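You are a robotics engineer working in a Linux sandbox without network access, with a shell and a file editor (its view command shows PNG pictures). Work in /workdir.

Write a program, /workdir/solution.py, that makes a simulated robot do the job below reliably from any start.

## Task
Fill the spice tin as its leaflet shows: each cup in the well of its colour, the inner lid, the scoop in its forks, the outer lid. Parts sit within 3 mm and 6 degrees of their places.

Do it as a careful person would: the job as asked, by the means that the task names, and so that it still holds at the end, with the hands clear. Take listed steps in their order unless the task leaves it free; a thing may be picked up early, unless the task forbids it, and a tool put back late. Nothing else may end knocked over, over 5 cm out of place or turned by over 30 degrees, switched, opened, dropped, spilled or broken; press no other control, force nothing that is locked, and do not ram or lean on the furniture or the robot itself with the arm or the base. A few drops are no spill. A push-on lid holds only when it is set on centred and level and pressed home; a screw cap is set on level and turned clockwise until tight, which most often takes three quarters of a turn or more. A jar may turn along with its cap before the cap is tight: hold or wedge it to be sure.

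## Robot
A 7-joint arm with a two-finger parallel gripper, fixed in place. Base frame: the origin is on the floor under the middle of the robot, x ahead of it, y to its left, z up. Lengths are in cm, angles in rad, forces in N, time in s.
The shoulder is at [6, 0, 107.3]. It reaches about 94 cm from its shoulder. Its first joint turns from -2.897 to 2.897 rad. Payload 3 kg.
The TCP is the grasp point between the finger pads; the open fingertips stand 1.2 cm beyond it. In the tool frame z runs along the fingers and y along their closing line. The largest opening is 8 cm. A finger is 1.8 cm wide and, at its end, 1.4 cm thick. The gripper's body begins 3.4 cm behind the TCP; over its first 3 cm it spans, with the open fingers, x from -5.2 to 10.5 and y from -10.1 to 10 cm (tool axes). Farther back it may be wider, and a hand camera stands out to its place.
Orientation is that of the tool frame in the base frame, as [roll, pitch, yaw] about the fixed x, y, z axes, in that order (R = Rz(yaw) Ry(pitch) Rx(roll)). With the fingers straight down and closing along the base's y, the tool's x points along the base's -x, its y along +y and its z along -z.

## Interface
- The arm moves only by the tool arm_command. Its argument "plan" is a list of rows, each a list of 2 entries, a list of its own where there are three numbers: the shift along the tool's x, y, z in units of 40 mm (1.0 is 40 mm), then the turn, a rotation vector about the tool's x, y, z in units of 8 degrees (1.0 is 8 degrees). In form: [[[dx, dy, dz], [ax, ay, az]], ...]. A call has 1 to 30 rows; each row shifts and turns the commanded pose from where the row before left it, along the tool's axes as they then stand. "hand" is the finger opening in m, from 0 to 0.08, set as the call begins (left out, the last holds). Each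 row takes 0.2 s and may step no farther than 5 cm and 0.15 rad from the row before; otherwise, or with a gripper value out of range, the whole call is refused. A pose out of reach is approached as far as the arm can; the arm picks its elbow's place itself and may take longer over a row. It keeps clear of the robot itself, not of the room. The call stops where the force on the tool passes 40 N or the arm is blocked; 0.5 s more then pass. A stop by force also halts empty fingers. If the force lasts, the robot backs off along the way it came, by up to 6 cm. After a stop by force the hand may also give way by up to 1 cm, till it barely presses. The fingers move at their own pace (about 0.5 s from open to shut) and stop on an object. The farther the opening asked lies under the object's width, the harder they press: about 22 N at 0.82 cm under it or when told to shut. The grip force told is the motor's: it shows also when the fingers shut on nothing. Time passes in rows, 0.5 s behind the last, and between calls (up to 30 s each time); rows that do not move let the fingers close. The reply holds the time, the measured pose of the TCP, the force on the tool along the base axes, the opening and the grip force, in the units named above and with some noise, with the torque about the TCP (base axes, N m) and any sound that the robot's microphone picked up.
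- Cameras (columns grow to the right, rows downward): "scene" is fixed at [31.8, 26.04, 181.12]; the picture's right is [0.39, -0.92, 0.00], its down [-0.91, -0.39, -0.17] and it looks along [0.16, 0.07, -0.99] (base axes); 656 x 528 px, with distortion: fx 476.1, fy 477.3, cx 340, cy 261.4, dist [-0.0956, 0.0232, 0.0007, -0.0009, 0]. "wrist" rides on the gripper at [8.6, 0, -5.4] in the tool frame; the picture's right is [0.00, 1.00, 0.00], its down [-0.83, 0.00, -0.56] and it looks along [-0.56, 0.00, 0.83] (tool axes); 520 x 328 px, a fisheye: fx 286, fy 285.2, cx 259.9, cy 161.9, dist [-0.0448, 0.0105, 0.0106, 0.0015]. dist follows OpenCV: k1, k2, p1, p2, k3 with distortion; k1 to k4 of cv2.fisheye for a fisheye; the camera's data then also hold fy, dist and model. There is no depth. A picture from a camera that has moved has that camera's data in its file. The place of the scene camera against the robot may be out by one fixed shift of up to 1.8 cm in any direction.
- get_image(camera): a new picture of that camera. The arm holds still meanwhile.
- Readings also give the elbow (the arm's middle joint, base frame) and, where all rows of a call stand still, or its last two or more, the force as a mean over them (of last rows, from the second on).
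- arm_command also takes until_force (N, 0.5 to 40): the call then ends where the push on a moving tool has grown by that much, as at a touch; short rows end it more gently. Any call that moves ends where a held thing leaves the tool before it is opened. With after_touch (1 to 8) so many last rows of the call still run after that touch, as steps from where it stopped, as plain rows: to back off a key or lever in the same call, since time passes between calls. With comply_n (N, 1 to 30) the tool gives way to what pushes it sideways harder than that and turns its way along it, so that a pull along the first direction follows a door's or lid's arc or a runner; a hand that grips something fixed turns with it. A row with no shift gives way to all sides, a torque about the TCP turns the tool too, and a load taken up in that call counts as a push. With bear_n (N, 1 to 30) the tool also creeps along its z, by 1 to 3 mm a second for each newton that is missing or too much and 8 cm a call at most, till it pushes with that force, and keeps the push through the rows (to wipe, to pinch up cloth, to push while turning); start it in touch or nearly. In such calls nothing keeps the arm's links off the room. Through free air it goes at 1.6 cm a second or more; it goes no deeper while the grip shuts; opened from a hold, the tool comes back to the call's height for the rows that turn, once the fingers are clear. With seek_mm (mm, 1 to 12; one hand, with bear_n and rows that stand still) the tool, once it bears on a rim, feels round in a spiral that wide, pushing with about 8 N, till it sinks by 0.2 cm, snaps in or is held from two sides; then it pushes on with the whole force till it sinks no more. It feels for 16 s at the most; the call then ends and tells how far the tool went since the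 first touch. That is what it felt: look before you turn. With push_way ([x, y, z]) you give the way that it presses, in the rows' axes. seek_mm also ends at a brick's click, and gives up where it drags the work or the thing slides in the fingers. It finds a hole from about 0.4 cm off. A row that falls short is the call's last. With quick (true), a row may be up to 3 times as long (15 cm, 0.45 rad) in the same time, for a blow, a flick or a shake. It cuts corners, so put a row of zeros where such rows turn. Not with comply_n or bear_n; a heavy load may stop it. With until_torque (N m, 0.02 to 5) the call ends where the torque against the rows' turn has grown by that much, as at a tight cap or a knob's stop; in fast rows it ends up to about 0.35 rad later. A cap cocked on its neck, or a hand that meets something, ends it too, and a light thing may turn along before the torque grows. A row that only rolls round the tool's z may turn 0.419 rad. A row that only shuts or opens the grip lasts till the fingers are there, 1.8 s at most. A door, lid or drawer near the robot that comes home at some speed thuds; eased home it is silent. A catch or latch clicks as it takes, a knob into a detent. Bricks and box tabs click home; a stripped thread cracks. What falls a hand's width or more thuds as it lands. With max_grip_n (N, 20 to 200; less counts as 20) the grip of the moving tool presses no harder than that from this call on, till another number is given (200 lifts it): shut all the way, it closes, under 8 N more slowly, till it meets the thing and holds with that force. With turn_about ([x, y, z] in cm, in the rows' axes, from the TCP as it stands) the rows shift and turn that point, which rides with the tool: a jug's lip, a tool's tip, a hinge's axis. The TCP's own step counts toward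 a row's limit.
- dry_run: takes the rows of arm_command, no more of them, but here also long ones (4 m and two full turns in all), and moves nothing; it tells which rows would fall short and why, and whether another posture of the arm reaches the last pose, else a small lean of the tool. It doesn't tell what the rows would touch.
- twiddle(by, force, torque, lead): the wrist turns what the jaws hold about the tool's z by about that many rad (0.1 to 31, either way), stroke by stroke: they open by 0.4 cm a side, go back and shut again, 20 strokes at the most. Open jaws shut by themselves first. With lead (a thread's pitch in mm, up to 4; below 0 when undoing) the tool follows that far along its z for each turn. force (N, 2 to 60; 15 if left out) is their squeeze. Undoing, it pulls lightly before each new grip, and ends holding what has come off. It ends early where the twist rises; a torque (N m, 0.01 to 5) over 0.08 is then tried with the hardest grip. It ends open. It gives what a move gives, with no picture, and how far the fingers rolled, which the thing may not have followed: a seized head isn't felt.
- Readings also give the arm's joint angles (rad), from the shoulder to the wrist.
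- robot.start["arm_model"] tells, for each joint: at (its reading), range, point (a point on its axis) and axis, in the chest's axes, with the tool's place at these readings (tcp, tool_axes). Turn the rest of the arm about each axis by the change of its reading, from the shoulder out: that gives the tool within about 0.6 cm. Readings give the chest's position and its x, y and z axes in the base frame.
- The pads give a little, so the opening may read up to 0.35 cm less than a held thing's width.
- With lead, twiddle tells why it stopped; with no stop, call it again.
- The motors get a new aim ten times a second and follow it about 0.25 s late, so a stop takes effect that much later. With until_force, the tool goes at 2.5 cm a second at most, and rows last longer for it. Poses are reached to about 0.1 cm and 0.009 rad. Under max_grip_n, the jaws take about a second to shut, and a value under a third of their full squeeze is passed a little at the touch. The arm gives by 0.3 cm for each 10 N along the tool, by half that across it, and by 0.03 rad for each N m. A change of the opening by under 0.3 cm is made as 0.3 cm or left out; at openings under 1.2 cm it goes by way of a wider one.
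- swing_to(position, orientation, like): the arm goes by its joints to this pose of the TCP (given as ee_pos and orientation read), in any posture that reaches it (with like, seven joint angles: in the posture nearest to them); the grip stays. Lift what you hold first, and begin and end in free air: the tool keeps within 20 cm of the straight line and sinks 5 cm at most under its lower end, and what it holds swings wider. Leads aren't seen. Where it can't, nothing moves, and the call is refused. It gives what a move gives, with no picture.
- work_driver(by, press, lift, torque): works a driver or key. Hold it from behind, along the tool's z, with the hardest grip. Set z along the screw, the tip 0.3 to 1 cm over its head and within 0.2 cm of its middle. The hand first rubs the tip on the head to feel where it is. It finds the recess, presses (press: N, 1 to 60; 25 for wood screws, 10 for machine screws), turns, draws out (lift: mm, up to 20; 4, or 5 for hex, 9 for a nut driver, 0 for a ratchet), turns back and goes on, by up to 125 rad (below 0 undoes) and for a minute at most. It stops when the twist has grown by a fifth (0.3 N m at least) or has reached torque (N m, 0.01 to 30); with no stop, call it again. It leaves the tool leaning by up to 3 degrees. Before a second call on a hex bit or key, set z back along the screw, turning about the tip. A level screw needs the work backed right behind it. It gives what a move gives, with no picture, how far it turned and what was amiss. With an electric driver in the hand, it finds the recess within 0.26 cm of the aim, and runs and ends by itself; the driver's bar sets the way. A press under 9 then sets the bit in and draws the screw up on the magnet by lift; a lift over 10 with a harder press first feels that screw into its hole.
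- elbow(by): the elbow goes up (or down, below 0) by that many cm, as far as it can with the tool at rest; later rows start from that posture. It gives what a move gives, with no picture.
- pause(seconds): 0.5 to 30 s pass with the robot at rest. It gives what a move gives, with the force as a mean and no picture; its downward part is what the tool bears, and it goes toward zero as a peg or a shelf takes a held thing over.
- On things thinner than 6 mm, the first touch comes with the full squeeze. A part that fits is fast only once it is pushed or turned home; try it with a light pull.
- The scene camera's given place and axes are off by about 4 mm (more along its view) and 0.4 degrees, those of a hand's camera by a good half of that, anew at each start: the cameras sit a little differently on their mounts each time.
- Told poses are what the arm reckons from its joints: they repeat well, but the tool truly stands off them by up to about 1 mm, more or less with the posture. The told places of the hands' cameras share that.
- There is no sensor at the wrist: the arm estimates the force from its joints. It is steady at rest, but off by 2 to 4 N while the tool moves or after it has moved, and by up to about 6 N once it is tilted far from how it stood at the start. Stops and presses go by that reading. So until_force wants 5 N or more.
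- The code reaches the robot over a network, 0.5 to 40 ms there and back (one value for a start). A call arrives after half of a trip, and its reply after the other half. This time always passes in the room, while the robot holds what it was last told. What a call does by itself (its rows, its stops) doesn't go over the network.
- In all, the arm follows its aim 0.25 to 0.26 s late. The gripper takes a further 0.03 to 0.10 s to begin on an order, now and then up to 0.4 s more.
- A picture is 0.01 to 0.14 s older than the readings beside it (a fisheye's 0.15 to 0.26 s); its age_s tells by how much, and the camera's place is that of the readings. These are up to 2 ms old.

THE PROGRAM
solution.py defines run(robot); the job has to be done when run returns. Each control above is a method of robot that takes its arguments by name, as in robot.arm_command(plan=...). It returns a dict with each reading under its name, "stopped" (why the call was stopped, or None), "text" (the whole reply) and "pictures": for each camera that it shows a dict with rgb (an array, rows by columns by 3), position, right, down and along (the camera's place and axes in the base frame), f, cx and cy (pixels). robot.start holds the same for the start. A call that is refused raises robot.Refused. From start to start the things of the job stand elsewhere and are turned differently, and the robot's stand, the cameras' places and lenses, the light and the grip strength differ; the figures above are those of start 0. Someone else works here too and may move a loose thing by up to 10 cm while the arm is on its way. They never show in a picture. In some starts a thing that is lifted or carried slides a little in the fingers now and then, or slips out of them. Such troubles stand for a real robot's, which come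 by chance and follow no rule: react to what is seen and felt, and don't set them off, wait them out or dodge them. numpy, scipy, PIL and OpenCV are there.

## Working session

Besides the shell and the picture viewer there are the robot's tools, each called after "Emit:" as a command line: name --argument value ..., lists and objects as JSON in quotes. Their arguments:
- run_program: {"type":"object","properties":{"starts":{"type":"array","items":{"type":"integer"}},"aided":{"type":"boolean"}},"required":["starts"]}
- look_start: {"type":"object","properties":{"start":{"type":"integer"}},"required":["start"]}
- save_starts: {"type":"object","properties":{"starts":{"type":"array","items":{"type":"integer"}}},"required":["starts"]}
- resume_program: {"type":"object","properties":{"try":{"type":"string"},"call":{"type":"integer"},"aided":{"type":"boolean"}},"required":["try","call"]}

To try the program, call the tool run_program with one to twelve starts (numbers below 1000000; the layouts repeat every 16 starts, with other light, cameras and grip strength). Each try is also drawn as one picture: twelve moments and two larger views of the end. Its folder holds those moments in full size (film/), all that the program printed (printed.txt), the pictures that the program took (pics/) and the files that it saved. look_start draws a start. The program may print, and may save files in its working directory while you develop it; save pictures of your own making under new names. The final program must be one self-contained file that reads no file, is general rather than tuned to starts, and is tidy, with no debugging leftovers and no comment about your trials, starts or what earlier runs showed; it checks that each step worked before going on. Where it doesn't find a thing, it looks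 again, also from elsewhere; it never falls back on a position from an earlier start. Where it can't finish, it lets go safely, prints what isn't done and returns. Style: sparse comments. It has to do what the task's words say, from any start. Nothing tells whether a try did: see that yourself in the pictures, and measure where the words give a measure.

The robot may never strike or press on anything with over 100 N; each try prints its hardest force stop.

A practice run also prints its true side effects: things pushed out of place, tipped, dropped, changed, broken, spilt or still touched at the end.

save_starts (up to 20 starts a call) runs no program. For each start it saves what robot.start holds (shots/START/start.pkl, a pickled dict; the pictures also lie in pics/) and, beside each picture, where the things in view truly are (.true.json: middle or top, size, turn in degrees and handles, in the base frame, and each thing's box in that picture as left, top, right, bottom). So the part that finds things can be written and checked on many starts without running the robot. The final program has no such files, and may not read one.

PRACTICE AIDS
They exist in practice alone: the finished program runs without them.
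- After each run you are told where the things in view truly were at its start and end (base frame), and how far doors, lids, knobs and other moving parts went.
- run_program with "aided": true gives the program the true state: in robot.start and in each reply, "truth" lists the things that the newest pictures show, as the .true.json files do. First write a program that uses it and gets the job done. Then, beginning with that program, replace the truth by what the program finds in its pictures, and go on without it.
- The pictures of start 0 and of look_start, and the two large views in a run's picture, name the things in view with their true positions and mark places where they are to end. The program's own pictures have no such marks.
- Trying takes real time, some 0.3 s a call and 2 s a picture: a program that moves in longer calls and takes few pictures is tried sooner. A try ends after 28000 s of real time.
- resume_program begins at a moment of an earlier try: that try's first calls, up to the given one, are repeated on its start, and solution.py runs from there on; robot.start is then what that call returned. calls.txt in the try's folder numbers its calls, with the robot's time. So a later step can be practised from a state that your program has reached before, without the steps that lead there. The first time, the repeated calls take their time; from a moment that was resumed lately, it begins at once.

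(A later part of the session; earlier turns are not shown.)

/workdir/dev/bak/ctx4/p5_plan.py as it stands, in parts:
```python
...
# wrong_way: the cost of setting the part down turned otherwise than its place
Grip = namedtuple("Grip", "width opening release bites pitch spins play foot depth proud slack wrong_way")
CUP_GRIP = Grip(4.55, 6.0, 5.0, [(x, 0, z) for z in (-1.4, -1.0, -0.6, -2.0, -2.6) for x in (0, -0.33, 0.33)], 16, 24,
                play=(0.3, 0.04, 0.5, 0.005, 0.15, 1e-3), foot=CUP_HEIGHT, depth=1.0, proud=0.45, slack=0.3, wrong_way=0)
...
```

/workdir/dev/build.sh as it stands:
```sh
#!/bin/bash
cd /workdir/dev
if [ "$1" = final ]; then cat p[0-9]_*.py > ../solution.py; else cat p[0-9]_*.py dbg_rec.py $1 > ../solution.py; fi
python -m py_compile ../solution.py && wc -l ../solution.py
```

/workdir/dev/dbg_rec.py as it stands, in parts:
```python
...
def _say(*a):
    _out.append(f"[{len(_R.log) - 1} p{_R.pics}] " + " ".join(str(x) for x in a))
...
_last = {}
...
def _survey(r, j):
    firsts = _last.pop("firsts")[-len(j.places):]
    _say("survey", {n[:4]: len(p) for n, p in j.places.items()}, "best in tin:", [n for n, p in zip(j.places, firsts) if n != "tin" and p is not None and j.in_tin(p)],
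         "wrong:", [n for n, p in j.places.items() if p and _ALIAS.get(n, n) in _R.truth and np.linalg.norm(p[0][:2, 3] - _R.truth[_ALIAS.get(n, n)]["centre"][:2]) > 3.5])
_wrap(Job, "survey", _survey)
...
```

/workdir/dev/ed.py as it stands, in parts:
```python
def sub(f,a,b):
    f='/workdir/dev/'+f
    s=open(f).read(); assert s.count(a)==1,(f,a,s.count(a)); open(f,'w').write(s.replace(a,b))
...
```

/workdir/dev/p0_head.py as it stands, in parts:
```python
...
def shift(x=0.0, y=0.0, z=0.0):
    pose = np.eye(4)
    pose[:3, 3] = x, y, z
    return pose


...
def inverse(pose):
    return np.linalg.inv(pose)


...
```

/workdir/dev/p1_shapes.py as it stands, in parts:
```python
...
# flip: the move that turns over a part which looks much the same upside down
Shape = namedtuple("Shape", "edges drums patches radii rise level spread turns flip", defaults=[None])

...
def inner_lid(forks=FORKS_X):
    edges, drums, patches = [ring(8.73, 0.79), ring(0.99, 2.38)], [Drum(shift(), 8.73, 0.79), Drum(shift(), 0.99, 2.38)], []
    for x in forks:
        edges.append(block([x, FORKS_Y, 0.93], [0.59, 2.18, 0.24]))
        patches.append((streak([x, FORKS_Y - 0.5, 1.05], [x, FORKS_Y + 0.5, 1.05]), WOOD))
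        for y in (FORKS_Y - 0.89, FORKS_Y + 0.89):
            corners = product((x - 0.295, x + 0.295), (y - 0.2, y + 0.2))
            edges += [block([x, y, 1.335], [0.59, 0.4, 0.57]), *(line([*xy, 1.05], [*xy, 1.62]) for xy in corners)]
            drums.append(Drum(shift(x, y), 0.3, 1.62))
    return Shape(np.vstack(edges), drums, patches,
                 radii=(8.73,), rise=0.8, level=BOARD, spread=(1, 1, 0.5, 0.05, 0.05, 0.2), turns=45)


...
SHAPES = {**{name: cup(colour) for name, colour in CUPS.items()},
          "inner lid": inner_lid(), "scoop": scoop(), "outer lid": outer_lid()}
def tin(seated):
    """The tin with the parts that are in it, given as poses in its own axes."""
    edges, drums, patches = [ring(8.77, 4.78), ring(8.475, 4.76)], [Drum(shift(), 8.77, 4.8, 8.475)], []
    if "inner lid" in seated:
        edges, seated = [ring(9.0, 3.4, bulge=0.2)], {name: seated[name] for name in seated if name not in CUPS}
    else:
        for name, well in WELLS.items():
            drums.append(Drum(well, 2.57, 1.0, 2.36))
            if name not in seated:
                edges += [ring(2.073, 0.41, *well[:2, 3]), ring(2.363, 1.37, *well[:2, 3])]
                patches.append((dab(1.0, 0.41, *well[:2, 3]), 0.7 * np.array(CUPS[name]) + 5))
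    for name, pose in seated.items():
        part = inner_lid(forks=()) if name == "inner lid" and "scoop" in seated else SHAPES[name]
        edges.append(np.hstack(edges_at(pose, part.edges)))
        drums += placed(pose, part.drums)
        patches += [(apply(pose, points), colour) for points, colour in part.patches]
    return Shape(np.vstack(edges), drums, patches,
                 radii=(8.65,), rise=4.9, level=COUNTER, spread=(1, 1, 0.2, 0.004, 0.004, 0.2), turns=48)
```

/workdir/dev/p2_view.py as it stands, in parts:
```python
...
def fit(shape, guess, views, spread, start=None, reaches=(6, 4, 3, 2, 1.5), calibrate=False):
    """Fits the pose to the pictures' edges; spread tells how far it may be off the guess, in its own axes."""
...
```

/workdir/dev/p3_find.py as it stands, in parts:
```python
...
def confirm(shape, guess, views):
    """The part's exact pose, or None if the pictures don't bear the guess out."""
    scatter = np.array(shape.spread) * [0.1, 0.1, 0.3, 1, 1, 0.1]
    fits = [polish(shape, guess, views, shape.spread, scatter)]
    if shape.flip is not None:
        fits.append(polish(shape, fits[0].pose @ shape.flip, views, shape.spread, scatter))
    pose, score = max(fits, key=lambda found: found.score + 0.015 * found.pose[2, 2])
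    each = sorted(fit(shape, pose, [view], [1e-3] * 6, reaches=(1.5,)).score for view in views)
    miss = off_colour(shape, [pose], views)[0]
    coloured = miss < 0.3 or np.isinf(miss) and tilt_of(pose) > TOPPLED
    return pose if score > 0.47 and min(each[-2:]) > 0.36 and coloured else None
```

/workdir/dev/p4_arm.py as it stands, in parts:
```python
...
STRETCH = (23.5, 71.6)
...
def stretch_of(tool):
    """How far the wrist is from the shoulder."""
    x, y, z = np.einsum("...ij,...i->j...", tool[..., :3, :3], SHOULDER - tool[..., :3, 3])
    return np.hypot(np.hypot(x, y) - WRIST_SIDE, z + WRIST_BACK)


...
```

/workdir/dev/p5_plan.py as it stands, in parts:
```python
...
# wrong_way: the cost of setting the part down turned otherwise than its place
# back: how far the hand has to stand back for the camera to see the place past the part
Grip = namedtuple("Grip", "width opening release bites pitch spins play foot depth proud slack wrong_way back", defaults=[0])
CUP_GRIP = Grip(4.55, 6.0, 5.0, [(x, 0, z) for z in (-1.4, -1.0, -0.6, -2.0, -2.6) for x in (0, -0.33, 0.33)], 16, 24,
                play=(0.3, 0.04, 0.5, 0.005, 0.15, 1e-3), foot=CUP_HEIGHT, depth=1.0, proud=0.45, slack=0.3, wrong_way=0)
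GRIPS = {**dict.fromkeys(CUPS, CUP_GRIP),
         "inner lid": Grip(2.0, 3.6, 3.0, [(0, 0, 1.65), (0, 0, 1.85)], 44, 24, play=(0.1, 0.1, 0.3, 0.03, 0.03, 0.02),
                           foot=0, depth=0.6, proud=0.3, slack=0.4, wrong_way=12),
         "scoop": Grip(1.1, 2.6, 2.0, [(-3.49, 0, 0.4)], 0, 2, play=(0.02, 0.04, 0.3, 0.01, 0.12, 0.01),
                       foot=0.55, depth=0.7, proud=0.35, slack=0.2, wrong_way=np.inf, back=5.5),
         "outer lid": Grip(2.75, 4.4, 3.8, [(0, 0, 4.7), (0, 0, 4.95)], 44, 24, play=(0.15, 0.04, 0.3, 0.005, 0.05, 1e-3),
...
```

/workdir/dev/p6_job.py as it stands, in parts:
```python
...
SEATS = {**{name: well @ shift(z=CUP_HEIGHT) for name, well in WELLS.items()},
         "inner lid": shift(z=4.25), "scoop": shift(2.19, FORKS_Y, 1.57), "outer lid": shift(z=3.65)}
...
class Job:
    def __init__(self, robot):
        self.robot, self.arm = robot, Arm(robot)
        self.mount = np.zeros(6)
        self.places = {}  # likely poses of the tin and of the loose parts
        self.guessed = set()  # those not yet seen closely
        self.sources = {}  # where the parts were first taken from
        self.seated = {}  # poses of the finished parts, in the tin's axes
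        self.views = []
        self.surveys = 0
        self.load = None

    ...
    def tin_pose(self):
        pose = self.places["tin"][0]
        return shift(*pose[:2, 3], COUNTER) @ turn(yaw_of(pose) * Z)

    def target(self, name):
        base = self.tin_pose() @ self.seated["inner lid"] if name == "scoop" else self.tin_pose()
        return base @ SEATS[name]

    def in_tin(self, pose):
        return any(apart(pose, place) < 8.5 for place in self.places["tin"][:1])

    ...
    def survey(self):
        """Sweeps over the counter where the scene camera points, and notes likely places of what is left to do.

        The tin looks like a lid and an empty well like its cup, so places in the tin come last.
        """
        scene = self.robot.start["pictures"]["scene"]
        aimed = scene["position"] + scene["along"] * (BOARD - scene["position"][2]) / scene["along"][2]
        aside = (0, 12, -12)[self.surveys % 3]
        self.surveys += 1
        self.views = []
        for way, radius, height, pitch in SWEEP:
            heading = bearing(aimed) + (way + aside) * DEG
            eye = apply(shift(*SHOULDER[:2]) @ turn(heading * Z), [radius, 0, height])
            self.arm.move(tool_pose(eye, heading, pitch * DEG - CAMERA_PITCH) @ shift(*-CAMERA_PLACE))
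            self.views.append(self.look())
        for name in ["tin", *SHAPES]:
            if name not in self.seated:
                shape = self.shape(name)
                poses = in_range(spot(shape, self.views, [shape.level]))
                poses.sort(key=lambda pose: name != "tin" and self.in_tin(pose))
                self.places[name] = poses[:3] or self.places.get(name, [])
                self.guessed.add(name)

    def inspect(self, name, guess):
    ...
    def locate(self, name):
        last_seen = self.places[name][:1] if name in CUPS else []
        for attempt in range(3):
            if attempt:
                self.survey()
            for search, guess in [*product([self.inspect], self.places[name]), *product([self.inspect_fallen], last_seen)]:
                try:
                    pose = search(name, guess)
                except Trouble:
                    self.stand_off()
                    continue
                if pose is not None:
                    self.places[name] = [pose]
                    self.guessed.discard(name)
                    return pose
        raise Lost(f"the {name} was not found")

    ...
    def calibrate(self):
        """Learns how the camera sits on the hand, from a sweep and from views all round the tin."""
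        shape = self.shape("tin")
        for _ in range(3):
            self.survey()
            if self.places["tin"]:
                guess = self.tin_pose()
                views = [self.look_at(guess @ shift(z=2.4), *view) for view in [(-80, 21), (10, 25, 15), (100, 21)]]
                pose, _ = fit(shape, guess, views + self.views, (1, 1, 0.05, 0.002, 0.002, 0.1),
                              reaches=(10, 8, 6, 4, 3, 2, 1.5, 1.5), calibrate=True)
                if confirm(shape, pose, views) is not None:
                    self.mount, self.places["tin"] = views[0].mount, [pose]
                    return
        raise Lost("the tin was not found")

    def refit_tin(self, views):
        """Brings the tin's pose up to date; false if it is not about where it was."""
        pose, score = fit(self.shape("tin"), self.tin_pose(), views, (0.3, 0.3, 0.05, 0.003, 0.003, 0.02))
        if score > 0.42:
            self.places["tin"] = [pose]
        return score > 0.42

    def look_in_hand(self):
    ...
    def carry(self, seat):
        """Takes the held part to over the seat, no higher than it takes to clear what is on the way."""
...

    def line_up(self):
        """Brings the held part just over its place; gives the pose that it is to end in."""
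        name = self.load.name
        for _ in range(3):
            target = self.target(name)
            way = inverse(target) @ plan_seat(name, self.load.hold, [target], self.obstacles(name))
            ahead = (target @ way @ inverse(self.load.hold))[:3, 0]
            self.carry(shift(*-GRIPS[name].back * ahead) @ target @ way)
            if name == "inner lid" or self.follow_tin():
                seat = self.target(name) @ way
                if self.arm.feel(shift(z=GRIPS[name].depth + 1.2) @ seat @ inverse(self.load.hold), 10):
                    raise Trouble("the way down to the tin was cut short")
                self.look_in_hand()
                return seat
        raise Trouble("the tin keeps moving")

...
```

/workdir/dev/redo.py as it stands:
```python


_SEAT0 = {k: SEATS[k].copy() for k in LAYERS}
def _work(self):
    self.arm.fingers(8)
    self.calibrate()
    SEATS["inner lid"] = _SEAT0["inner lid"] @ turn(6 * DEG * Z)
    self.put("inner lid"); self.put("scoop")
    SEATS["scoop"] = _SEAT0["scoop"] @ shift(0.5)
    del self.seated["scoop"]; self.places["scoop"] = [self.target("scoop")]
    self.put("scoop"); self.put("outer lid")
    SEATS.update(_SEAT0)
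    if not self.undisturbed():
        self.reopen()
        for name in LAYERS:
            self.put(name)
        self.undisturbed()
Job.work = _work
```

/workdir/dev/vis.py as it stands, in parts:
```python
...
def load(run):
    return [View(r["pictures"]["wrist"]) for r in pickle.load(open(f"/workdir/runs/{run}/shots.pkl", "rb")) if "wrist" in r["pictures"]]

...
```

Emit:
run_program --starts '[44,42,38]' --aided true

```text
start 44: the program ran to its end; ended at 635 s after 315 calls; force stops 0; side effects: none; picture: runs/027_start44/film.png
truly, at the start (base frame, cm): round spice tin middle [67.9, 42.4, 76.4], turned -163.0 degrees; turmeric cup middle [66.4, 17.0, 76.6], turned -48.0 degrees; chilli cup middle [32.0, 59.4, 76.6], turned 30.0 degrees; cardamom cup middle [78.8, -1.6, 76.6], turned -82.0 degrees; salt cup middle [38.0, 35.4, 76.2], turned -136.0 degrees; cumin cup middle [71.9, 12.6, 76.6], turned -4.0 degrees; mustard seed cup middle [33.7, 48.6, 76.6], turned -10.0 degrees; rose petal cup middle [82.7, 9.6, 76.6], turned -67.0 degrees; inner lid middle [48.9, 67.0, 76.0], turned -45.0 degrees; wooden spice scoop middle [39.4, 54.6, 75.9], turned -45.0 degrees; outer lid middle [88.0, 23.3, 77.7], turned -45.0 degrees
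truly, at the end (base frame, cm): round spice tin middle [67.9, 42.4, 76.4], turned -163.0 degrees; turmeric cup middle [66.4, 17.0, 76.6], turned -48.0 degrees; chilli cup middle [32.0, 59.4, 76.6], turned 30.0 degrees; cardamom cup middle [78.8, -1.6, 76.6], turned -82.0 degrees; salt cup middle [38.0, 35.4, 76.2], turned -136.0 degrees; cumin cup middle [71.9, 12.6, 76.6], turned -4.0 degrees; mustard seed cup middle [33.7, 48.7, 76.6], turned -10.0 degrees; rose petal cup middle [82.7, 9.6, 76.6], turned -67.0 degrees; inner lid middle [67.9, 42.5, 79.4], turned -158.0 degrees; wooden spice scoop middle [39.7, 55.3, 75.9], turned -45.0 degrees; outer lid middle [88.0, 23.3, 77.7], turned -45.0 degrees; spice board middle [42.1, 57.6, 74.7], turned -45.0 degrees; tiffin lid middle [23.5, 65.6, 75.4], turned 135.0 degrees; blue napkin middle [32.7, 81.5, 76.6], its own corners [[31.5, 82.6, 74.0], [40.2, 86.4, 74.5], [32.0, 88.6, 74.1], [24.9, 80.9, 74.7]], 14% lying open; red tiffin tin middle [12.5, 69.4, 76.3], turned -45.0 degrees
Another try at the scoop: a move fell short.
Another try at the scoop: a move fell short.
Another try at the scoop: a move fell short.
Another try at the scoop: a move fell short.
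Another try at the scoop: a move fell short.
Another try at the scoop: a move fell short.
Another try at the scoop: a move fell short.
Another try at the scoop: a move fell short.
Another try at the scoop: a move fell short.
Another try at the scoop: a move fell short.
Stopped: the scoop could not be put in its place. Not done: turmeric cup, chilli cup, cardamom cup, salt cup, cumin cup, mustard seed cup, rose petal cup, scoop, outer lid.
cpu 43.8 pics 69 calls 316

start 42: the program ran to its end; ended at 561 s after 277 calls; force stops 0; side effects: none; picture: runs/027_start42/film.png
truly, at the start (base frame, cm): round spice tin middle [48.4, 45.5, 76.4], turned -41.0 degrees; turmeric cup middle [59.7, 37.0, 76.3], turned -127.0 degrees; chilli cup middle [14.6, 52.3, 76.3], turned -74.0 degrees; cardamom cup middle [70.2, 23.5, 76.6], turned -32.0 degrees; salt cup middle [22.0, 49.0, 76.6], turned 55.0 degrees; cumin cup middle [47.5, 19.0, 76.3], turned -96.0 degrees; mustard seed cup middle [32.4, 49.1, 76.2], turned -159.0 degrees; rose petal cup middle [54.7, 31.7, 76.3], turned 31.0 degrees; inner lid middle [33.2, 70.0, 76.0], turned -45.0 degrees; wooden spice scoop middle [25.3, 61.7, 75.9], turned -45.0 degrees; outer lid middle [81.4, 31.6, 77.6], turned 46.0 degrees; spice board middle [67.5, 25.1, 74.4], turned -45.0 degrees
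truly, at the end (base frame, cm): round spice tin middle [48.5, 45.5, 76.4], turned -41.0 degrees; turmeric cup middle [59.7, 37.0, 76.3], turned -127.0 degrees; chilli cup middle [14.6, 52.3, 76.3], turned -74.0 degrees; cardamom cup middle [70.2, 23.5, 76.6], turned -32.0 degrees; salt cup middle [22.0, 49.0, 76.6], turned 55.0 degrees; cumin cup middle [47.5, 19.0, 76.3], turned -96.0 degrees; mustard seed cup middle [32.4, 49.1, 76.2], turned -159.0 degrees; rose petal cup middle [54.7, 31.7, 76.3], turned 31.0 degrees; inner lid middle [48.5, 45.5, 79.4], turned -35.0 degrees; wooden spice scoop middle [46.2, 41.4, 79.8], turned -37.0 degrees; outer lid middle [81.3, 31.6, 77.6], turned 49.0 degrees; spice board middle [67.5, 25.1, 74.4], turned -45.0 degrees; spice board middle [27.9, 64.7, 74.7], turned -45.0 degrees; spice tin leaflet middle [68.1, 71.6, 87.3], turned -53.0 degrees
Stopped: the inner lid was not found. Not done: turmeric cup, chilli cup, cardamom cup, salt cup, cumin cup, mustard seed cup, rose petal cup, inner lid, scoop, outer lid.
cpu 85.0 pics 95 calls 278

start 38: the program ran to its end; ended at 783 s after 375 calls; force stops 0; side effects: none; picture: runs/027_start38/film.png
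truly, at the start (base frame, cm): round spice tin middle [49.6, 39.2, 76.4], turned 63.0 degrees; turmeric cup middle [60.2, 23.9, 76.6], turned -48.0 degrees; chilli cup middle [29.2, 56.4, 76.6], turned -43.0 degrees; cardamom cup middle [71.9, 14.5, 76.6], turned 71.0 degrees; salt cup middle [26.3, 63.1, 76.6], turned 156.0 degrees; cumin cup middle [65.3, 18.1, 76.6], turned -48.0 degrees; mustard seed cup middle [14.8, 60.2, 75.8], turned 176.0 degrees; rose petal cup middle [70.8, 22.9, 76.6], turned -48.0 degrees; inner lid middle [42.8, 71.1, 76.0], turned -43.0 degrees; wooden spice scoop middle [35.2, 62.5, 75.9], turned -43.0 degrees; outer lid middle [88.6, 32.4, 77.6], turned 133.0 degrees; spice board middle [74.7, 26.4, 74.4], turned -48.0 degrees
truly, at the end (base frame, cm): round spice tin middle [49.7, 39.2, 76.4], turned 64.0 degrees; turmeric cup middle [60.2, 23.9, 76.6], turned -48.0 degrees; chilli cup middle [29.2, 56.4, 76.6], turned -43.0 degrees; cardamom cup middle [71.9, 14.5, 76.6], turned 71.0 degrees; salt cup middle [26.3, 63.1, 76.6], turned 156.0 degrees; cumin cup middle [65.3, 18.1, 76.6], turned -48.0 degrees; mustard seed cup middle [14.8, 60.2, 75.8], turned 176.0 degrees; rose petal cup middle [70.8, 22.9, 76.6], turned -48.0 degrees; inner lid middle [49.8, 39.3, 79.4], turned 64.0 degrees; wooden spice scoop middle [54.2, 37.5, 79.8], turned 62.0 degrees; outer lid middle [88.5, 32.6, 77.6], turned 136.0 degrees; spice board middle [74.7, 26.4, 74.4], turned -48.0 degrees
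Stopped: the scoop was not found. Not done: turmeric cup, chilli cup, cardamom cup, salt cup, cumin cup, mustard seed cup, rose petal cup, scoop, outer lid.
cpu 113.5 pics 129 calls 376
```

```bash
cd /workdir; echo "## 44"; grep -A14 -m1 "inspect scoop" runs/027_start44/debug.txt | cut -c1-190; echo "## 42"; grep -A30 "undisturbed" runs/027_start42/debug.txt | grep -v "hand tool" | cut -c1-170; echo "## 38"; grep -A60 "undisturbed" runs/027_start38/debug.txt | grep -v "hand tool" | cut -c1-170
```

```text
## 44
[56 p21] inspect scoop true [39.4, 54.6, 75.9] err [ 0.11 -0.08  0.05] tilt 0.9/0 dyaw -0.2 score 0.74
[56 p21]   grasp scoop [-3.49  0.    1.  ] lean 1 twist 75 stretch 56.1
[66 p23]   hand tool in part [-3.46  0.01  0.92] rot [  -0.03   -0.12 -179.97] score 0.63 gap 1.12 true [39.4, 54.6, 76.0] err [ 0.12 -0.1  -0.03] tilt 1.0/0 dyaw -0.1
[72 p24]   hand tool in part [-3.46  0.01  0.95] rot [ -0.05   0.3  179.96] score 0.70 gap 1.12 true [39.4, 54.8, 82.5] err [ 0.1  -0.16  0.02] tilt 1.1/0 dyaw -0.5
[76 p24]   lower height 0.01 twist 75 stretch 56.2 off [-0.01  0.15] F [0.9, -0.1, 0.9]
[84 p26] inspect scoop true [39.4, 54.8, 75.9] err [ 0.12 -0.12  0.04] tilt 0.5/0 dyaw -0.1 score 0.73
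[84 p26]   grasp scoop [-3.49 -0.    1.  ] lean 1 twist 75 stretch 56.4
[93 p28]   hand tool in part [-3.47  0.04  1.05] rot [  0.27   0.02 179.93] score 0.62 gap 1.12 true [39.4, 54.8, 76.0] err [ 0.1  -0.14 -0.06] tilt 0.8/0 dyaw 0.1
[99 p29]   hand tool in part [-3.53  0.    1.31] rot [ -3.7    0.12 179.82] score 0.74 gap 1.09 true [39.5, 54.9, 82.1] err [ 0.09 -0.12  0.04] tilt 2.1/3 dyaw -0.5
[103 p29]   lower height 0.04 twist 75 stretch 56.6 off [0.01 0.11] F [-0.6, -2.3, 0.6]
[111 p31] inspect scoop true [39.4, 54.9, 75.9] err [ 0.09 -0.11  0.05] tilt 1.1/0 dyaw -0.2 score 0.74
[111 p31]   grasp scoop [-3.49  0.    1.  ] lean 1 twist 75 stretch 56.3
[120 p33]   hand tool in part [-3.5  -0.02  1.02] rot [ -0.7    0.21 179.98] score 0.66 gap 1.12 true [39.4, 54.8, 76.0] err [ 0.09 -0.04 -0.08] tilt 0.8/0 dyaw 0.2
[126 p34]   hand tool in part [-3.52  0.02  1.19] rot [   2.53   -0.09 -179.95] score 0.69 gap 1.09 true [39.4, 54.9, 82.4] err [ 0.1  -0.09 -0.03] tilt 1.0/2 dyaw -0.0
[128 p34]   lower height 0.01 twist 75 stretch 56.5 off [-0.02  0.08] F [0.0, -0.1, -0.1]
## 42
[166 p47] undisturbed False score 0.59/0.32
[170 p49] inspect outer lid true [48.5, 45.5, 80.5] err [-0.03 -0.05  0.11] tilt 0.2/0 score 0.74
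[170 p49]   grasp outer lid [-0.17 -0.    5.53] lean 16 twist -2 stretch 48.4
[184 p52]   lower height -0.00 twist -8 stretch 69.6 off [-0.03  0.01] F [-2.4, 0.5, -0.3]
[192 p54] inspect outer lid true [81.3, 31.6, 77.6] err [ 0.03 -0.06  0.02] tilt 4.3/4 score 0.74
[210 p63] inspect inner lid NONE score 0.47
[224 p70] survey {'tin': 1, 'turm': 1, 'chil': 1, 'card': 1, 'salt': 3, 'cumi': 1, 'must': 1, 'rose': 1, 'inne': 1, 'scoo': 3, 'oute': 1} best in tin: [] wrong: ['scoop']
[242 p79] inspect inner lid NONE score 0.46
[256 p86] survey {'tin': 1, 'turm': 1, 'chil': 1, 'card': 1, 'salt': 3, 'cumi': 1, 'must': 2, 'rose': 1, 'inne': 1, 'scoo': 3, 'oute': 1} best in tin: ['scoop'] wrong: ['
[274 p95] inspect inner lid NONE score 0.46
## 38
[152 p41] undisturbed False score 0.57/0.36
[156 p43] inspect outer lid true [49.8, 39.3, 80.5] err [-0.08  0.15  0.08] tilt 0.1/0 score 0.69
[156 p43]   grasp outer lid [0.39 0.   5.41] lean 40 twist 3 stretch 65.8
[171 p46]   lower height 0.01 twist 173 stretch 70.6 off [0.   0.08] F [0.6, 0.5, -1.2]
[180 p48] inspect outer lid true [88.5, 32.6, 77.6] err [-0.02  0.1   0.03] tilt 4.8/5 score 0.58
[198 p57] inspect inner lid NONE score 0.44
[212 p64] survey {'tin': 1, 'turm': 1, 'chil': 1, 'card': 1, 'salt': 3, 'cumi': 1, 'must': 3, 'rose': 1, 'inne': 1, 'scoo': 3, 'oute': 1} best in tin: ['scoop'] wrong: ['
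[216 p66] inspect inner lid true [49.8, 39.2, 79.4] err [-0.11  0.15  0.03] tilt 0.1/0 dyaw 0.4 score 0.50
[216 p66]   in place False [ 0.05 -0.09 -0.02] [ 0.04 -0.07  7.  ]
[216 p66]   grasp inner lid [0.   0.   2.45] lean 0 twist -2 stretch 50.3
[229 p70]   tin true [49.7, 39.2, 76.4] err [-0.03  0.2   0.02] tilt 0.0/0 dyaw -0.4 score 0.68
[235 p71]   lower height -0.03 twist -8 stretch 50.2 off [0.05 0.05] F [-0.1, -0.8, 1.1]
[243 p73] inspect inner lid true [49.8, 39.3, 79.4] err [-0.15  0.06  0.01] tilt 0.5/0 dyaw 0.7 score 0.48
[243 p73]   in place True [-0.03  0.   -0.04] [ 0.07 -0.51  1.14]
[243 p73] TROUBLE in inspect a place is out of sight
[264 p82] inspect scoop NONE score 0.33
[277 p88] TROUBLE in inspect a place is out of sight
[294 p95] survey {'tin': 1, 'turm': 1, 'chil': 1, 'card': 1, 'salt': 3, 'cumi': 1, 'must': 2, 'rose': 1, 'scoo': 3, 'oute': 1} best in tin: ['scoop'] wrong: ['scoop']
[312 p104] inspect scoop NONE score 0.36
[312 p104] TROUBLE in inspect a place is out of sight
[327 p110] inspect scoop NONE score 0.37
[341 p117] survey {'tin': 1, 'turm': 1, 'chil': 1, 'card': 1, 'salt': 3, 'cumi': 1, 'must': 2, 'rose': 1, 'scoo': 3, 'oute': 1} best in tin: [] wrong: ['scoop']
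[341 p117] TROUBLE in inspect a place is out of sight
[363 p126] inspect scoop NONE score 0.31
[369 p129] TROUBLE in inspect a place is out of sight
```

```bash
cd /workdir; python - <<'EOF'
import pickle,numpy as np
np.set_printoptions(precision=2,suppress=True,linewidth=200)
log=pickle.load(open('runs/027_start44/lite.pkl','rb'))
for i,(n,kw,r) in enumerate(log):
    if 58<=i<92 and n!='get_image': print(i,n,len(kw.get('plan',[])),{k:v for k,v in kw.items() if k!='plan'},np.array(r['ee_pos']),np.array(r['joint angles']),(r['stopped'] or '')[:50])
print([ (j['range']) for j in log[0][2]['arm_model']['joints']] if 'joints' in log[0][2]['arm_model'] else log[0][2]['arm_model'].keys())
EOF
```

```text
58 arm_command 3 {'hand': 0.026000000000000002} [38.57 55.35 84.04] [ 0.51  0.69  0.57  1.84 -0.53  0.76 -0.98] 
59 arm_command 5 {} [38.55 55.41 80.46] [ 0.54  0.75  0.53  1.82 -0.57  0.7  -0.96] 
61 arm_command 4 {} [38.61 55.34 79.91] [ 0.55  0.76  0.52  1.82 -0.58  0.7  -0.95] 
62 arm_command 8 {'until_force': 8} [38.61 55.32 76.86] [ 0.58  0.82  0.48  1.8  -0.61  0.66 -0.93] 
63 arm_command 4 {} [38.71 55.41 76.88] [ 0.58  0.83  0.48  1.79 -0.61  0.67 -0.93] 
64 arm_command 4 {} [38.63 55.39 76.87] [ 0.58  0.83  0.48  1.79 -0.61  0.67 -0.93] 
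65 arm_command 3 {'hand': 0.0} [38.63 55.39 76.87] [ 0.58  0.83  0.48  1.79 -0.61  0.67 -0.93] 
67 arm_command 10 {} [38.62 55.42 83.42] [ 0.53  0.7   0.56  1.83 -0.54  0.75 -0.98] 
68 arm_command 26 {} [68.84 50.64 83.51] [ 0.64  1.36  0.15  0.48 -0.16  1.31  0.13] 
69 arm_command 6 {'until_force': 10} [68.78 50.65 85.5 ] [ 0.66  1.28  0.07  0.56 -0.07  1.3   0.11] 
70 arm_command 4 {} [68.79 50.65 85.48] [ 0.66  1.28  0.07  0.56 -0.07  1.3   0.11] 
71 arm_command 23 {} [38.62 55.53 83.46] [ 0.65  0.66  0.42  1.84 -0.42  0.72 -1.04] 
73 arm_command 6 {} [38.69 55.49 78.2 ] [ 0.68  0.76  0.38  1.81 -0.47  0.64 -1.01] 
74 arm_command 4 {} [38.69 55.49 78.19] [ 0.68  0.76  0.38  1.81 -0.47  0.64 -1.02] 
75 arm_command 4 {} [38.64 55.44 78.17] [ 0.68  0.76  0.38  1.81 -0.47  0.64 -1.02] 
76 arm_command 16 {'until_force': 6} [38.63 55.54 76.87] [ 0.69  0.79  0.37  1.8  -0.48  0.62 -1.01] stopped in row 12: the force on the tool changed b
77 arm_command 3 {'hand': 0.02} [38.72 55.45 76.86] [ 0.69  0.79  0.37  1.8  -0.48  0.62 -1.01] 
78 arm_command 7 {'until_force': 10} [38.65 55.47 79.39] [ 0.67  0.74  0.39  1.82 -0.46  0.66 -1.02] 
79 arm_command 8 {} [38.62 55.48 89.01] [ 0.61  0.56  0.48  1.85 -0.37  0.81 -1.08] 
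80 arm_command 3 {'hand': 0.08} [38.62 55.48 89.  ] [ 0.61  0.56  0.48  1.85 -0.37  0.81 -1.08] 
81 arm_command 25 {} [41.18 52.99 85.26] [ 0.83  0.59  0.15  1.81 -0.03  0.83  0.61] 
83 arm_command 17 {} [41.19 53.02 85.26] [ 0.71  0.62  0.32  1.79 -0.31  0.87 -0.39] 
85 arm_command 12 {} [38.61 55.58 83.91] [ 0.6   0.66  0.47  1.83 -0.43  0.74 -1.04] 
86 arm_command 3 {'hand': 0.026000000000000002} [38.61 55.58 83.91] [ 0.6   0.66  0.47  1.83 -0.43  0.74 -1.04] 
87 arm_command 5 {} [38.64 55.62 80.46] [ 0.63  0.73  0.44  1.82 -0.47  0.69 -1.02] 
89 arm_command 4 {} [38.53 55.53 79.91] [ 0.63  0.74  0.43  1.82 -0.48  0.69 -1.02] 
90 arm_command 8 {'until_force': 8} [38.61 55.59 76.97] [ 0.65  0.8   0.41  1.79 -0.5   0.65 -1.  ] 
91 arm_command 4 {} [38.62 55.58 76.98] [ 0.65  0.8   0.41  1.79 -0.5   0.65 -1.  ] 
dict_keys(['at', 'range', 'point', 'axis', 'slides', 'tcp', 'tool_axes'])
```

```bash
cd /workdir/dev; cat > /tmp/e6.py <<'EOF'
import sys; sys.path.insert(0,'/workdir/dev')
from ed import *
F='p6_job.py'
sub('p5_plan.py', '''# back: how far the hand has to stand back for the camera to see the place past the part
Grip = namedtuple("Grip", "width opening release bites pitch spins play foot depth proud slack wrong_way back", defaults=[0])
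''', '''Grip = namedtuple("Grip", "width opening release bites pitch spins play foot depth proud slack wrong_way")
''')
sub('p5_plan.py', ", back=5.5),", "),")
sub(F, '''            ahead = (target @ way @ inverse(self.load.hold))[:3, 0]
            self.carry(shift(*-GRIPS[name].back * ahead) @ target @ way)
''', '''            self.carry(self.lookout(target @ way) if name == "scoop" else target @ way)
''')
sub(F, '''    def line_up(self):''', '''    def lookout(self, seat):
        """A pose near the seat, and within reach, in which the held scoop does not hide its forks."""
        tools = [seat @ inverse(self.load.hold) @ offset for offset in (shift(-5.5), shift(y=4), shift(y=-4))]
        return min(tools, key=lambda tool: max(stretch_of(tool), STRETCH[1] - 3)) @ self.load.hold

    def line_up(self):''')
sub(F, '''self.guessed = set()  # those''', '''self.guessed = {"tin", *SHAPES}  # those''')
sub(F, "and notes likely places of what is left to do.", "and notes likely places of the guessed parts.")
sub(F, '''            if name not in self.seated:
                shape = self.shape(name)
''', '''            if name in self.guessed:
                shape = self.shape(name)
''')
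sub(F, '''                self.guessed.add(name)
''', '')
sub(F, '''            if attempt:
                self.survey()
''', '''            if attempt:
                self.guessed.add(name)
                self.survey()
                self.places[name] += [self.target(name)] if name in SEATS else []
''')
sub(F, '''                    self.mount, self.places["tin"] = views[0].mount, [pose]
''', '''                    self.mount, self.places["tin"] = views[0].mount, [pose]
                    self.guessed.discard("tin")
''')
sub('p1_shapes.py', '''Shape = namedtuple("Shape", "edges drums patches radii rise level spread turns flip", defaults=[None])''',
 '''# bar: the score that a fit has to pass
Shape = namedtuple("Shape", "edges drums patches radii rise level spread turns flip bar", defaults=[None, 0.47])''')
sub('p1_shapes.py', "spread=(1, 1, 0.5, 0.05, 0.05, 0.2), turns=45)", "spread=(1, 1, 0.5, 0.05, 0.05, 0.2), turns=45, bar=0.39)")
sub('p1_shapes.py', "spread=(1, 1, 0.2, 0.004, 0.004, 0.2), turns=48)", "spread=(1, 1, 0.2, 0.004, 0.004, 0.2), turns=48, bar=0.42)")
sub('p3_find.py', "score > 0.47 and min(each[-2:]) > 0.36 and", "score > shape.bar and min(each[-2:]) > 0.77 * shape.bar and")
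sub(F, '''        pose, score = fit(self.shape("tin"), self.tin_pose(), views, (0.3, 0.3, 0.05, 0.003, 0.003, 0.02))
        if score > 0.42:
            self.places["tin"] = [pose]
        return score > 0.42
''', '''        shape = self.shape("tin")
        pose, score = fit(shape, self.tin_pose(), views, (0.3, 0.3, 0.05, 0.003, 0.003, 0.02))
        if score > shape.bar:
            self.places["tin"] = [pose]
        return score > shape.bar
''')
sub('dbg_rec.py', '''    firsts = _last.pop("firsts")[-len(j.places):]
    _say("survey", {n[:4]: len(p) for n, p in j.places.items()}, "best in tin:", [n for n, p in zip(j.places, firsts) if n != "tin" and p is not None and j.in_tin(p)],
''', '''    _say("survey", {n[:4]: len(p) for n, p in j.places.items() if n in j.guessed},
''')
EOF
python /tmp/e6.py; ./build.sh redo.py; grep -n "def survey" -A24 p6_job.py
```

```text
1322 ../solution.py
64:    def survey(self):
65-        """Sweeps over the counter where the scene camera points, and notes likely places of the guessed parts.
66-
67-        The tin looks like a lid and an empty well like its cup, so places in the tin come last.
68-        """
69-        scene = self.robot.start["pictures"]["scene"]
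70-        aimed = scene["position"] + scene["along"] * (BOARD - scene["position"][2]) / scene["along"][2]
71-        aside = (0, 12, -12)[self.surveys % 3]
72-        self.surveys += 1
73-        self.views = []
74-        for way, radius, height, pitch in SWEEP:
75-            heading = bearing(aimed) + (way + aside) * DEG
76-            eye = apply(shift(*SHOULDER[:2]) @ turn(heading * Z), [radius, 0, height])
77-            self.arm.move(tool_pose(eye, heading, pitch * DEG - CAMERA_PITCH) @ shift(*-CAMERA_PLACE))
78-            self.views.append(self.look())
79-        for name in ["tin", *SHAPES]:
80-            if name in self.guessed:
81-                shape = self.shape(name)
82-                poses = in_range(spot(shape, self.views, [shape.level]))
83-                poses.sort(key=lambda pose: name != "tin" and self.in_tin(pose))
84-                self.places[name] = poses[:3] or self.places.get(name, [])
85-
86-    def inspect(self, name, guess):
87-        """Looks closely from two sides, and follows the part if it has moved; None if it is not about."""
88-        shape = self.shape(name)
```

Emit:
run_program --starts '[44,42,38]' --aided true

```text
start 44: the program ran to its end; ended at 622 s after 325 calls; force stops 0; side effects: none; picture: runs/028_start44/film.png
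truly, at the start (base frame, cm): round spice tin middle [67.9, 42.4, 76.4], turned -163.0 degrees; turmeric cup middle [66.4, 17.0, 76.6], turned -48.0 degrees; chilli cup middle [32.0, 59.4, 76.6], turned 30.0 degrees; cardamom cup middle [78.8, -1.6, 76.6], turned -82.0 degrees; salt cup middle [38.0, 35.4, 76.2], turned -136.0 degrees; cumin cup middle [71.9, 12.6, 76.6], turned -4.0 degrees; mustard seed cup middle [33.7, 48.6, 76.6], turned -10.0 degrees; rose petal cup middle [82.7, 9.6, 76.6], turned -67.0 degrees; inner lid middle [48.9, 67.0, 76.0], turned -45.0 degrees; wooden spice scoop middle [39.4, 54.6, 75.9], turned -45.0 degrees; outer lid middle [88.0, 23.3, 77.7], turned -45.0 degrees
truly, at the end (base frame, cm): round spice tin middle [68.2, 42.5, 76.4], turned -162.0 degrees; turmeric cup middle [66.4, 17.0, 76.6], turned -48.0 degrees; chilli cup middle [32.0, 59.4, 76.6], turned 30.0 degrees; cardamom cup middle [78.8, -1.6, 76.6], turned -82.0 degrees; salt cup middle [38.0, 35.4, 76.2], turned -136.0 degrees; cumin cup middle [71.9, 12.6, 76.6], turned -4.0 degrees; mustard seed cup middle [33.7, 48.6, 76.6], turned -10.0 degrees; rose petal cup middle [82.7, 9.6, 76.6], turned -67.0 degrees; inner lid middle [68.2, 42.4, 79.5], turned -164.0 degrees; wooden spice scoop middle [67.3, 47.0, 79.9], turned -164.0 degrees; outer lid middle [68.1, 42.5, 80.5], turned -22.0 degrees; spice tin leaflet middle [88.1, 60.4, 87.3], turned -45.0 degrees; spice board middle [82.8, 18.1, 74.4], turned -45.0 degrees; spice board middle [42.1, 57.6, 74.7], turned -45.0 degrees
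Another try at the outer lid: a move was stopped (stopped in row 10: the held thing left the tool; the commanded pose is now the measured one).
cpu 80.7 pics 94 calls 326

start 42: the program ran to its end; ended at 625 s after 326 calls; force stops 0; side effects: none; picture: runs/028_start42/film.png
truly, at the start (base frame, cm): round spice tin middle [48.4, 45.5, 76.4], turned -41.0 degrees; turmeric cup middle [59.7, 37.0, 76.3], turned -127.0 degrees; chilli cup middle [14.6, 52.3, 76.3], turned -74.0 degrees; cardamom cup middle [70.2, 23.5, 76.6], turned -32.0 degrees; salt cup middle [22.0, 49.0, 76.6], turned 55.0 degrees; cumin cup middle [47.5, 19.0, 76.3], turned -96.0 degrees; mustard seed cup middle [32.4, 49.1, 76.2], turned -159.0 degrees; rose petal cup middle [54.7, 31.7, 76.3], turned 31.0 degrees; inner lid middle [33.2, 70.0, 76.0], turned -45.0 degrees; wooden spice scoop middle [25.3, 61.7, 75.9], turned -45.0 degrees; outer lid middle [81.4, 31.6, 77.6], turned 46.0 degrees; spice board middle [67.5, 25.1, 74.4], turned -45.0 degrees
truly, at the end (base frame, cm): round spice tin middle [48.4, 45.5, 76.4], turned -41.0 degrees; turmeric cup middle [59.7, 37.0, 76.3], turned -127.0 degrees; chilli cup middle [14.6, 52.3, 76.3], turned -74.0 degrees; cardamom cup middle [70.2, 23.5, 76.6], turned -32.0 degrees; salt cup middle [22.0, 49.0, 76.6], turned 55.0 degrees; cumin cup middle [47.5, 19.0, 76.3], turned -96.0 degrees; mustard seed cup middle [32.4, 49.1, 76.2], turned -159.0 degrees; rose petal cup middle [54.7, 31.7, 76.3], turned 31.0 degrees; inner lid middle [48.4, 45.5, 79.4], turned -41.0 degrees; wooden spice scoop middle [45.3, 42.0, 79.8], turned -43.0 degrees; outer lid middle [48.4, 45.5, 80.5], turned 82.0 degrees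; spice board middle [67.5, 25.1, 74.4], turned -45.0 degrees; spice tin leaflet middle [68.1, 71.6, 87.3], turned -53.0 degrees; spice board middle [27.9, 64.7, 74.7], turned -45.0 degrees
Another try at the inner lid: the inner lid has moved.
Another try at the inner lid: the inner lid has moved.
Another try at the inner lid: the inner lid has moved.
Another try at the inner lid: the inner lid has moved.
Another try at the inner lid: the inner lid has moved.
cpu 68.8 pics 89 calls 327

start 38: the program ran to its end; ended at 509 s after 257 calls; force stops 0; side effects: none; picture: runs/028_start38/film.png
truly, at the start (base frame, cm): round spice tin middle [49.6, 39.2, 76.4], turned 63.0 degrees; turmeric cup middle [60.2, 23.9, 76.6], turned -48.0 degrees; chilli cup middle [29.2, 56.4, 76.6], turned -43.0 degrees; cardamom cup middle [71.9, 14.5, 76.6], turned 71.0 degrees; salt cup middle [26.3, 63.1, 76.6], turned 156.0 degrees; cumin cup middle [65.3, 18.1, 76.6], turned -48.0 degrees; mustard seed cup middle [14.8, 60.2, 75.8], turned 176.0 degrees; rose petal cup middle [70.8, 22.9, 76.6], turned -48.0 degrees; inner lid middle [42.8, 71.1, 76.0], turned -43.0 degrees; wooden spice scoop middle [35.2, 62.5, 75.9], turned -43.0 degrees; outer lid middle [88.6, 32.4, 77.6], turned 133.0 degrees; spice board middle [74.7, 26.4, 74.4], turned -48.0 degrees
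truly, at the end (base frame, cm): round spice tin middle [49.6, 39.4, 76.4], turned 63.0 degrees; turmeric cup middle [60.2, 23.9, 76.6], turned -48.0 degrees; chilli cup middle [29.2, 56.4, 76.6], turned -43.0 degrees; cardamom cup middle [71.9, 14.5, 76.6], turned 71.0 degrees; salt cup middle [26.3, 63.1, 76.6], turned 156.0 degrees; cumin cup middle [65.3, 18.1, 76.6], turned -48.0 degrees; mustard seed cup middle [14.8, 60.2, 75.8], turned 176.0 degrees; rose petal cup middle [70.8, 22.9, 76.6], turned -48.0 degrees; inner lid middle [49.6, 39.4, 79.4], turned 63.0 degrees; wooden spice scoop middle [53.9, 37.4, 79.8], turned 62.0 degrees; outer lid middle [49.7, 39.4, 80.5], turned -14.0 degrees; spice board middle [74.7, 26.4, 74.4], turned -48.0 degrees; spice board middle [37.7, 65.6, 74.7], turned -43.0 degrees
cpu 52.4 pics 72 calls 258
```

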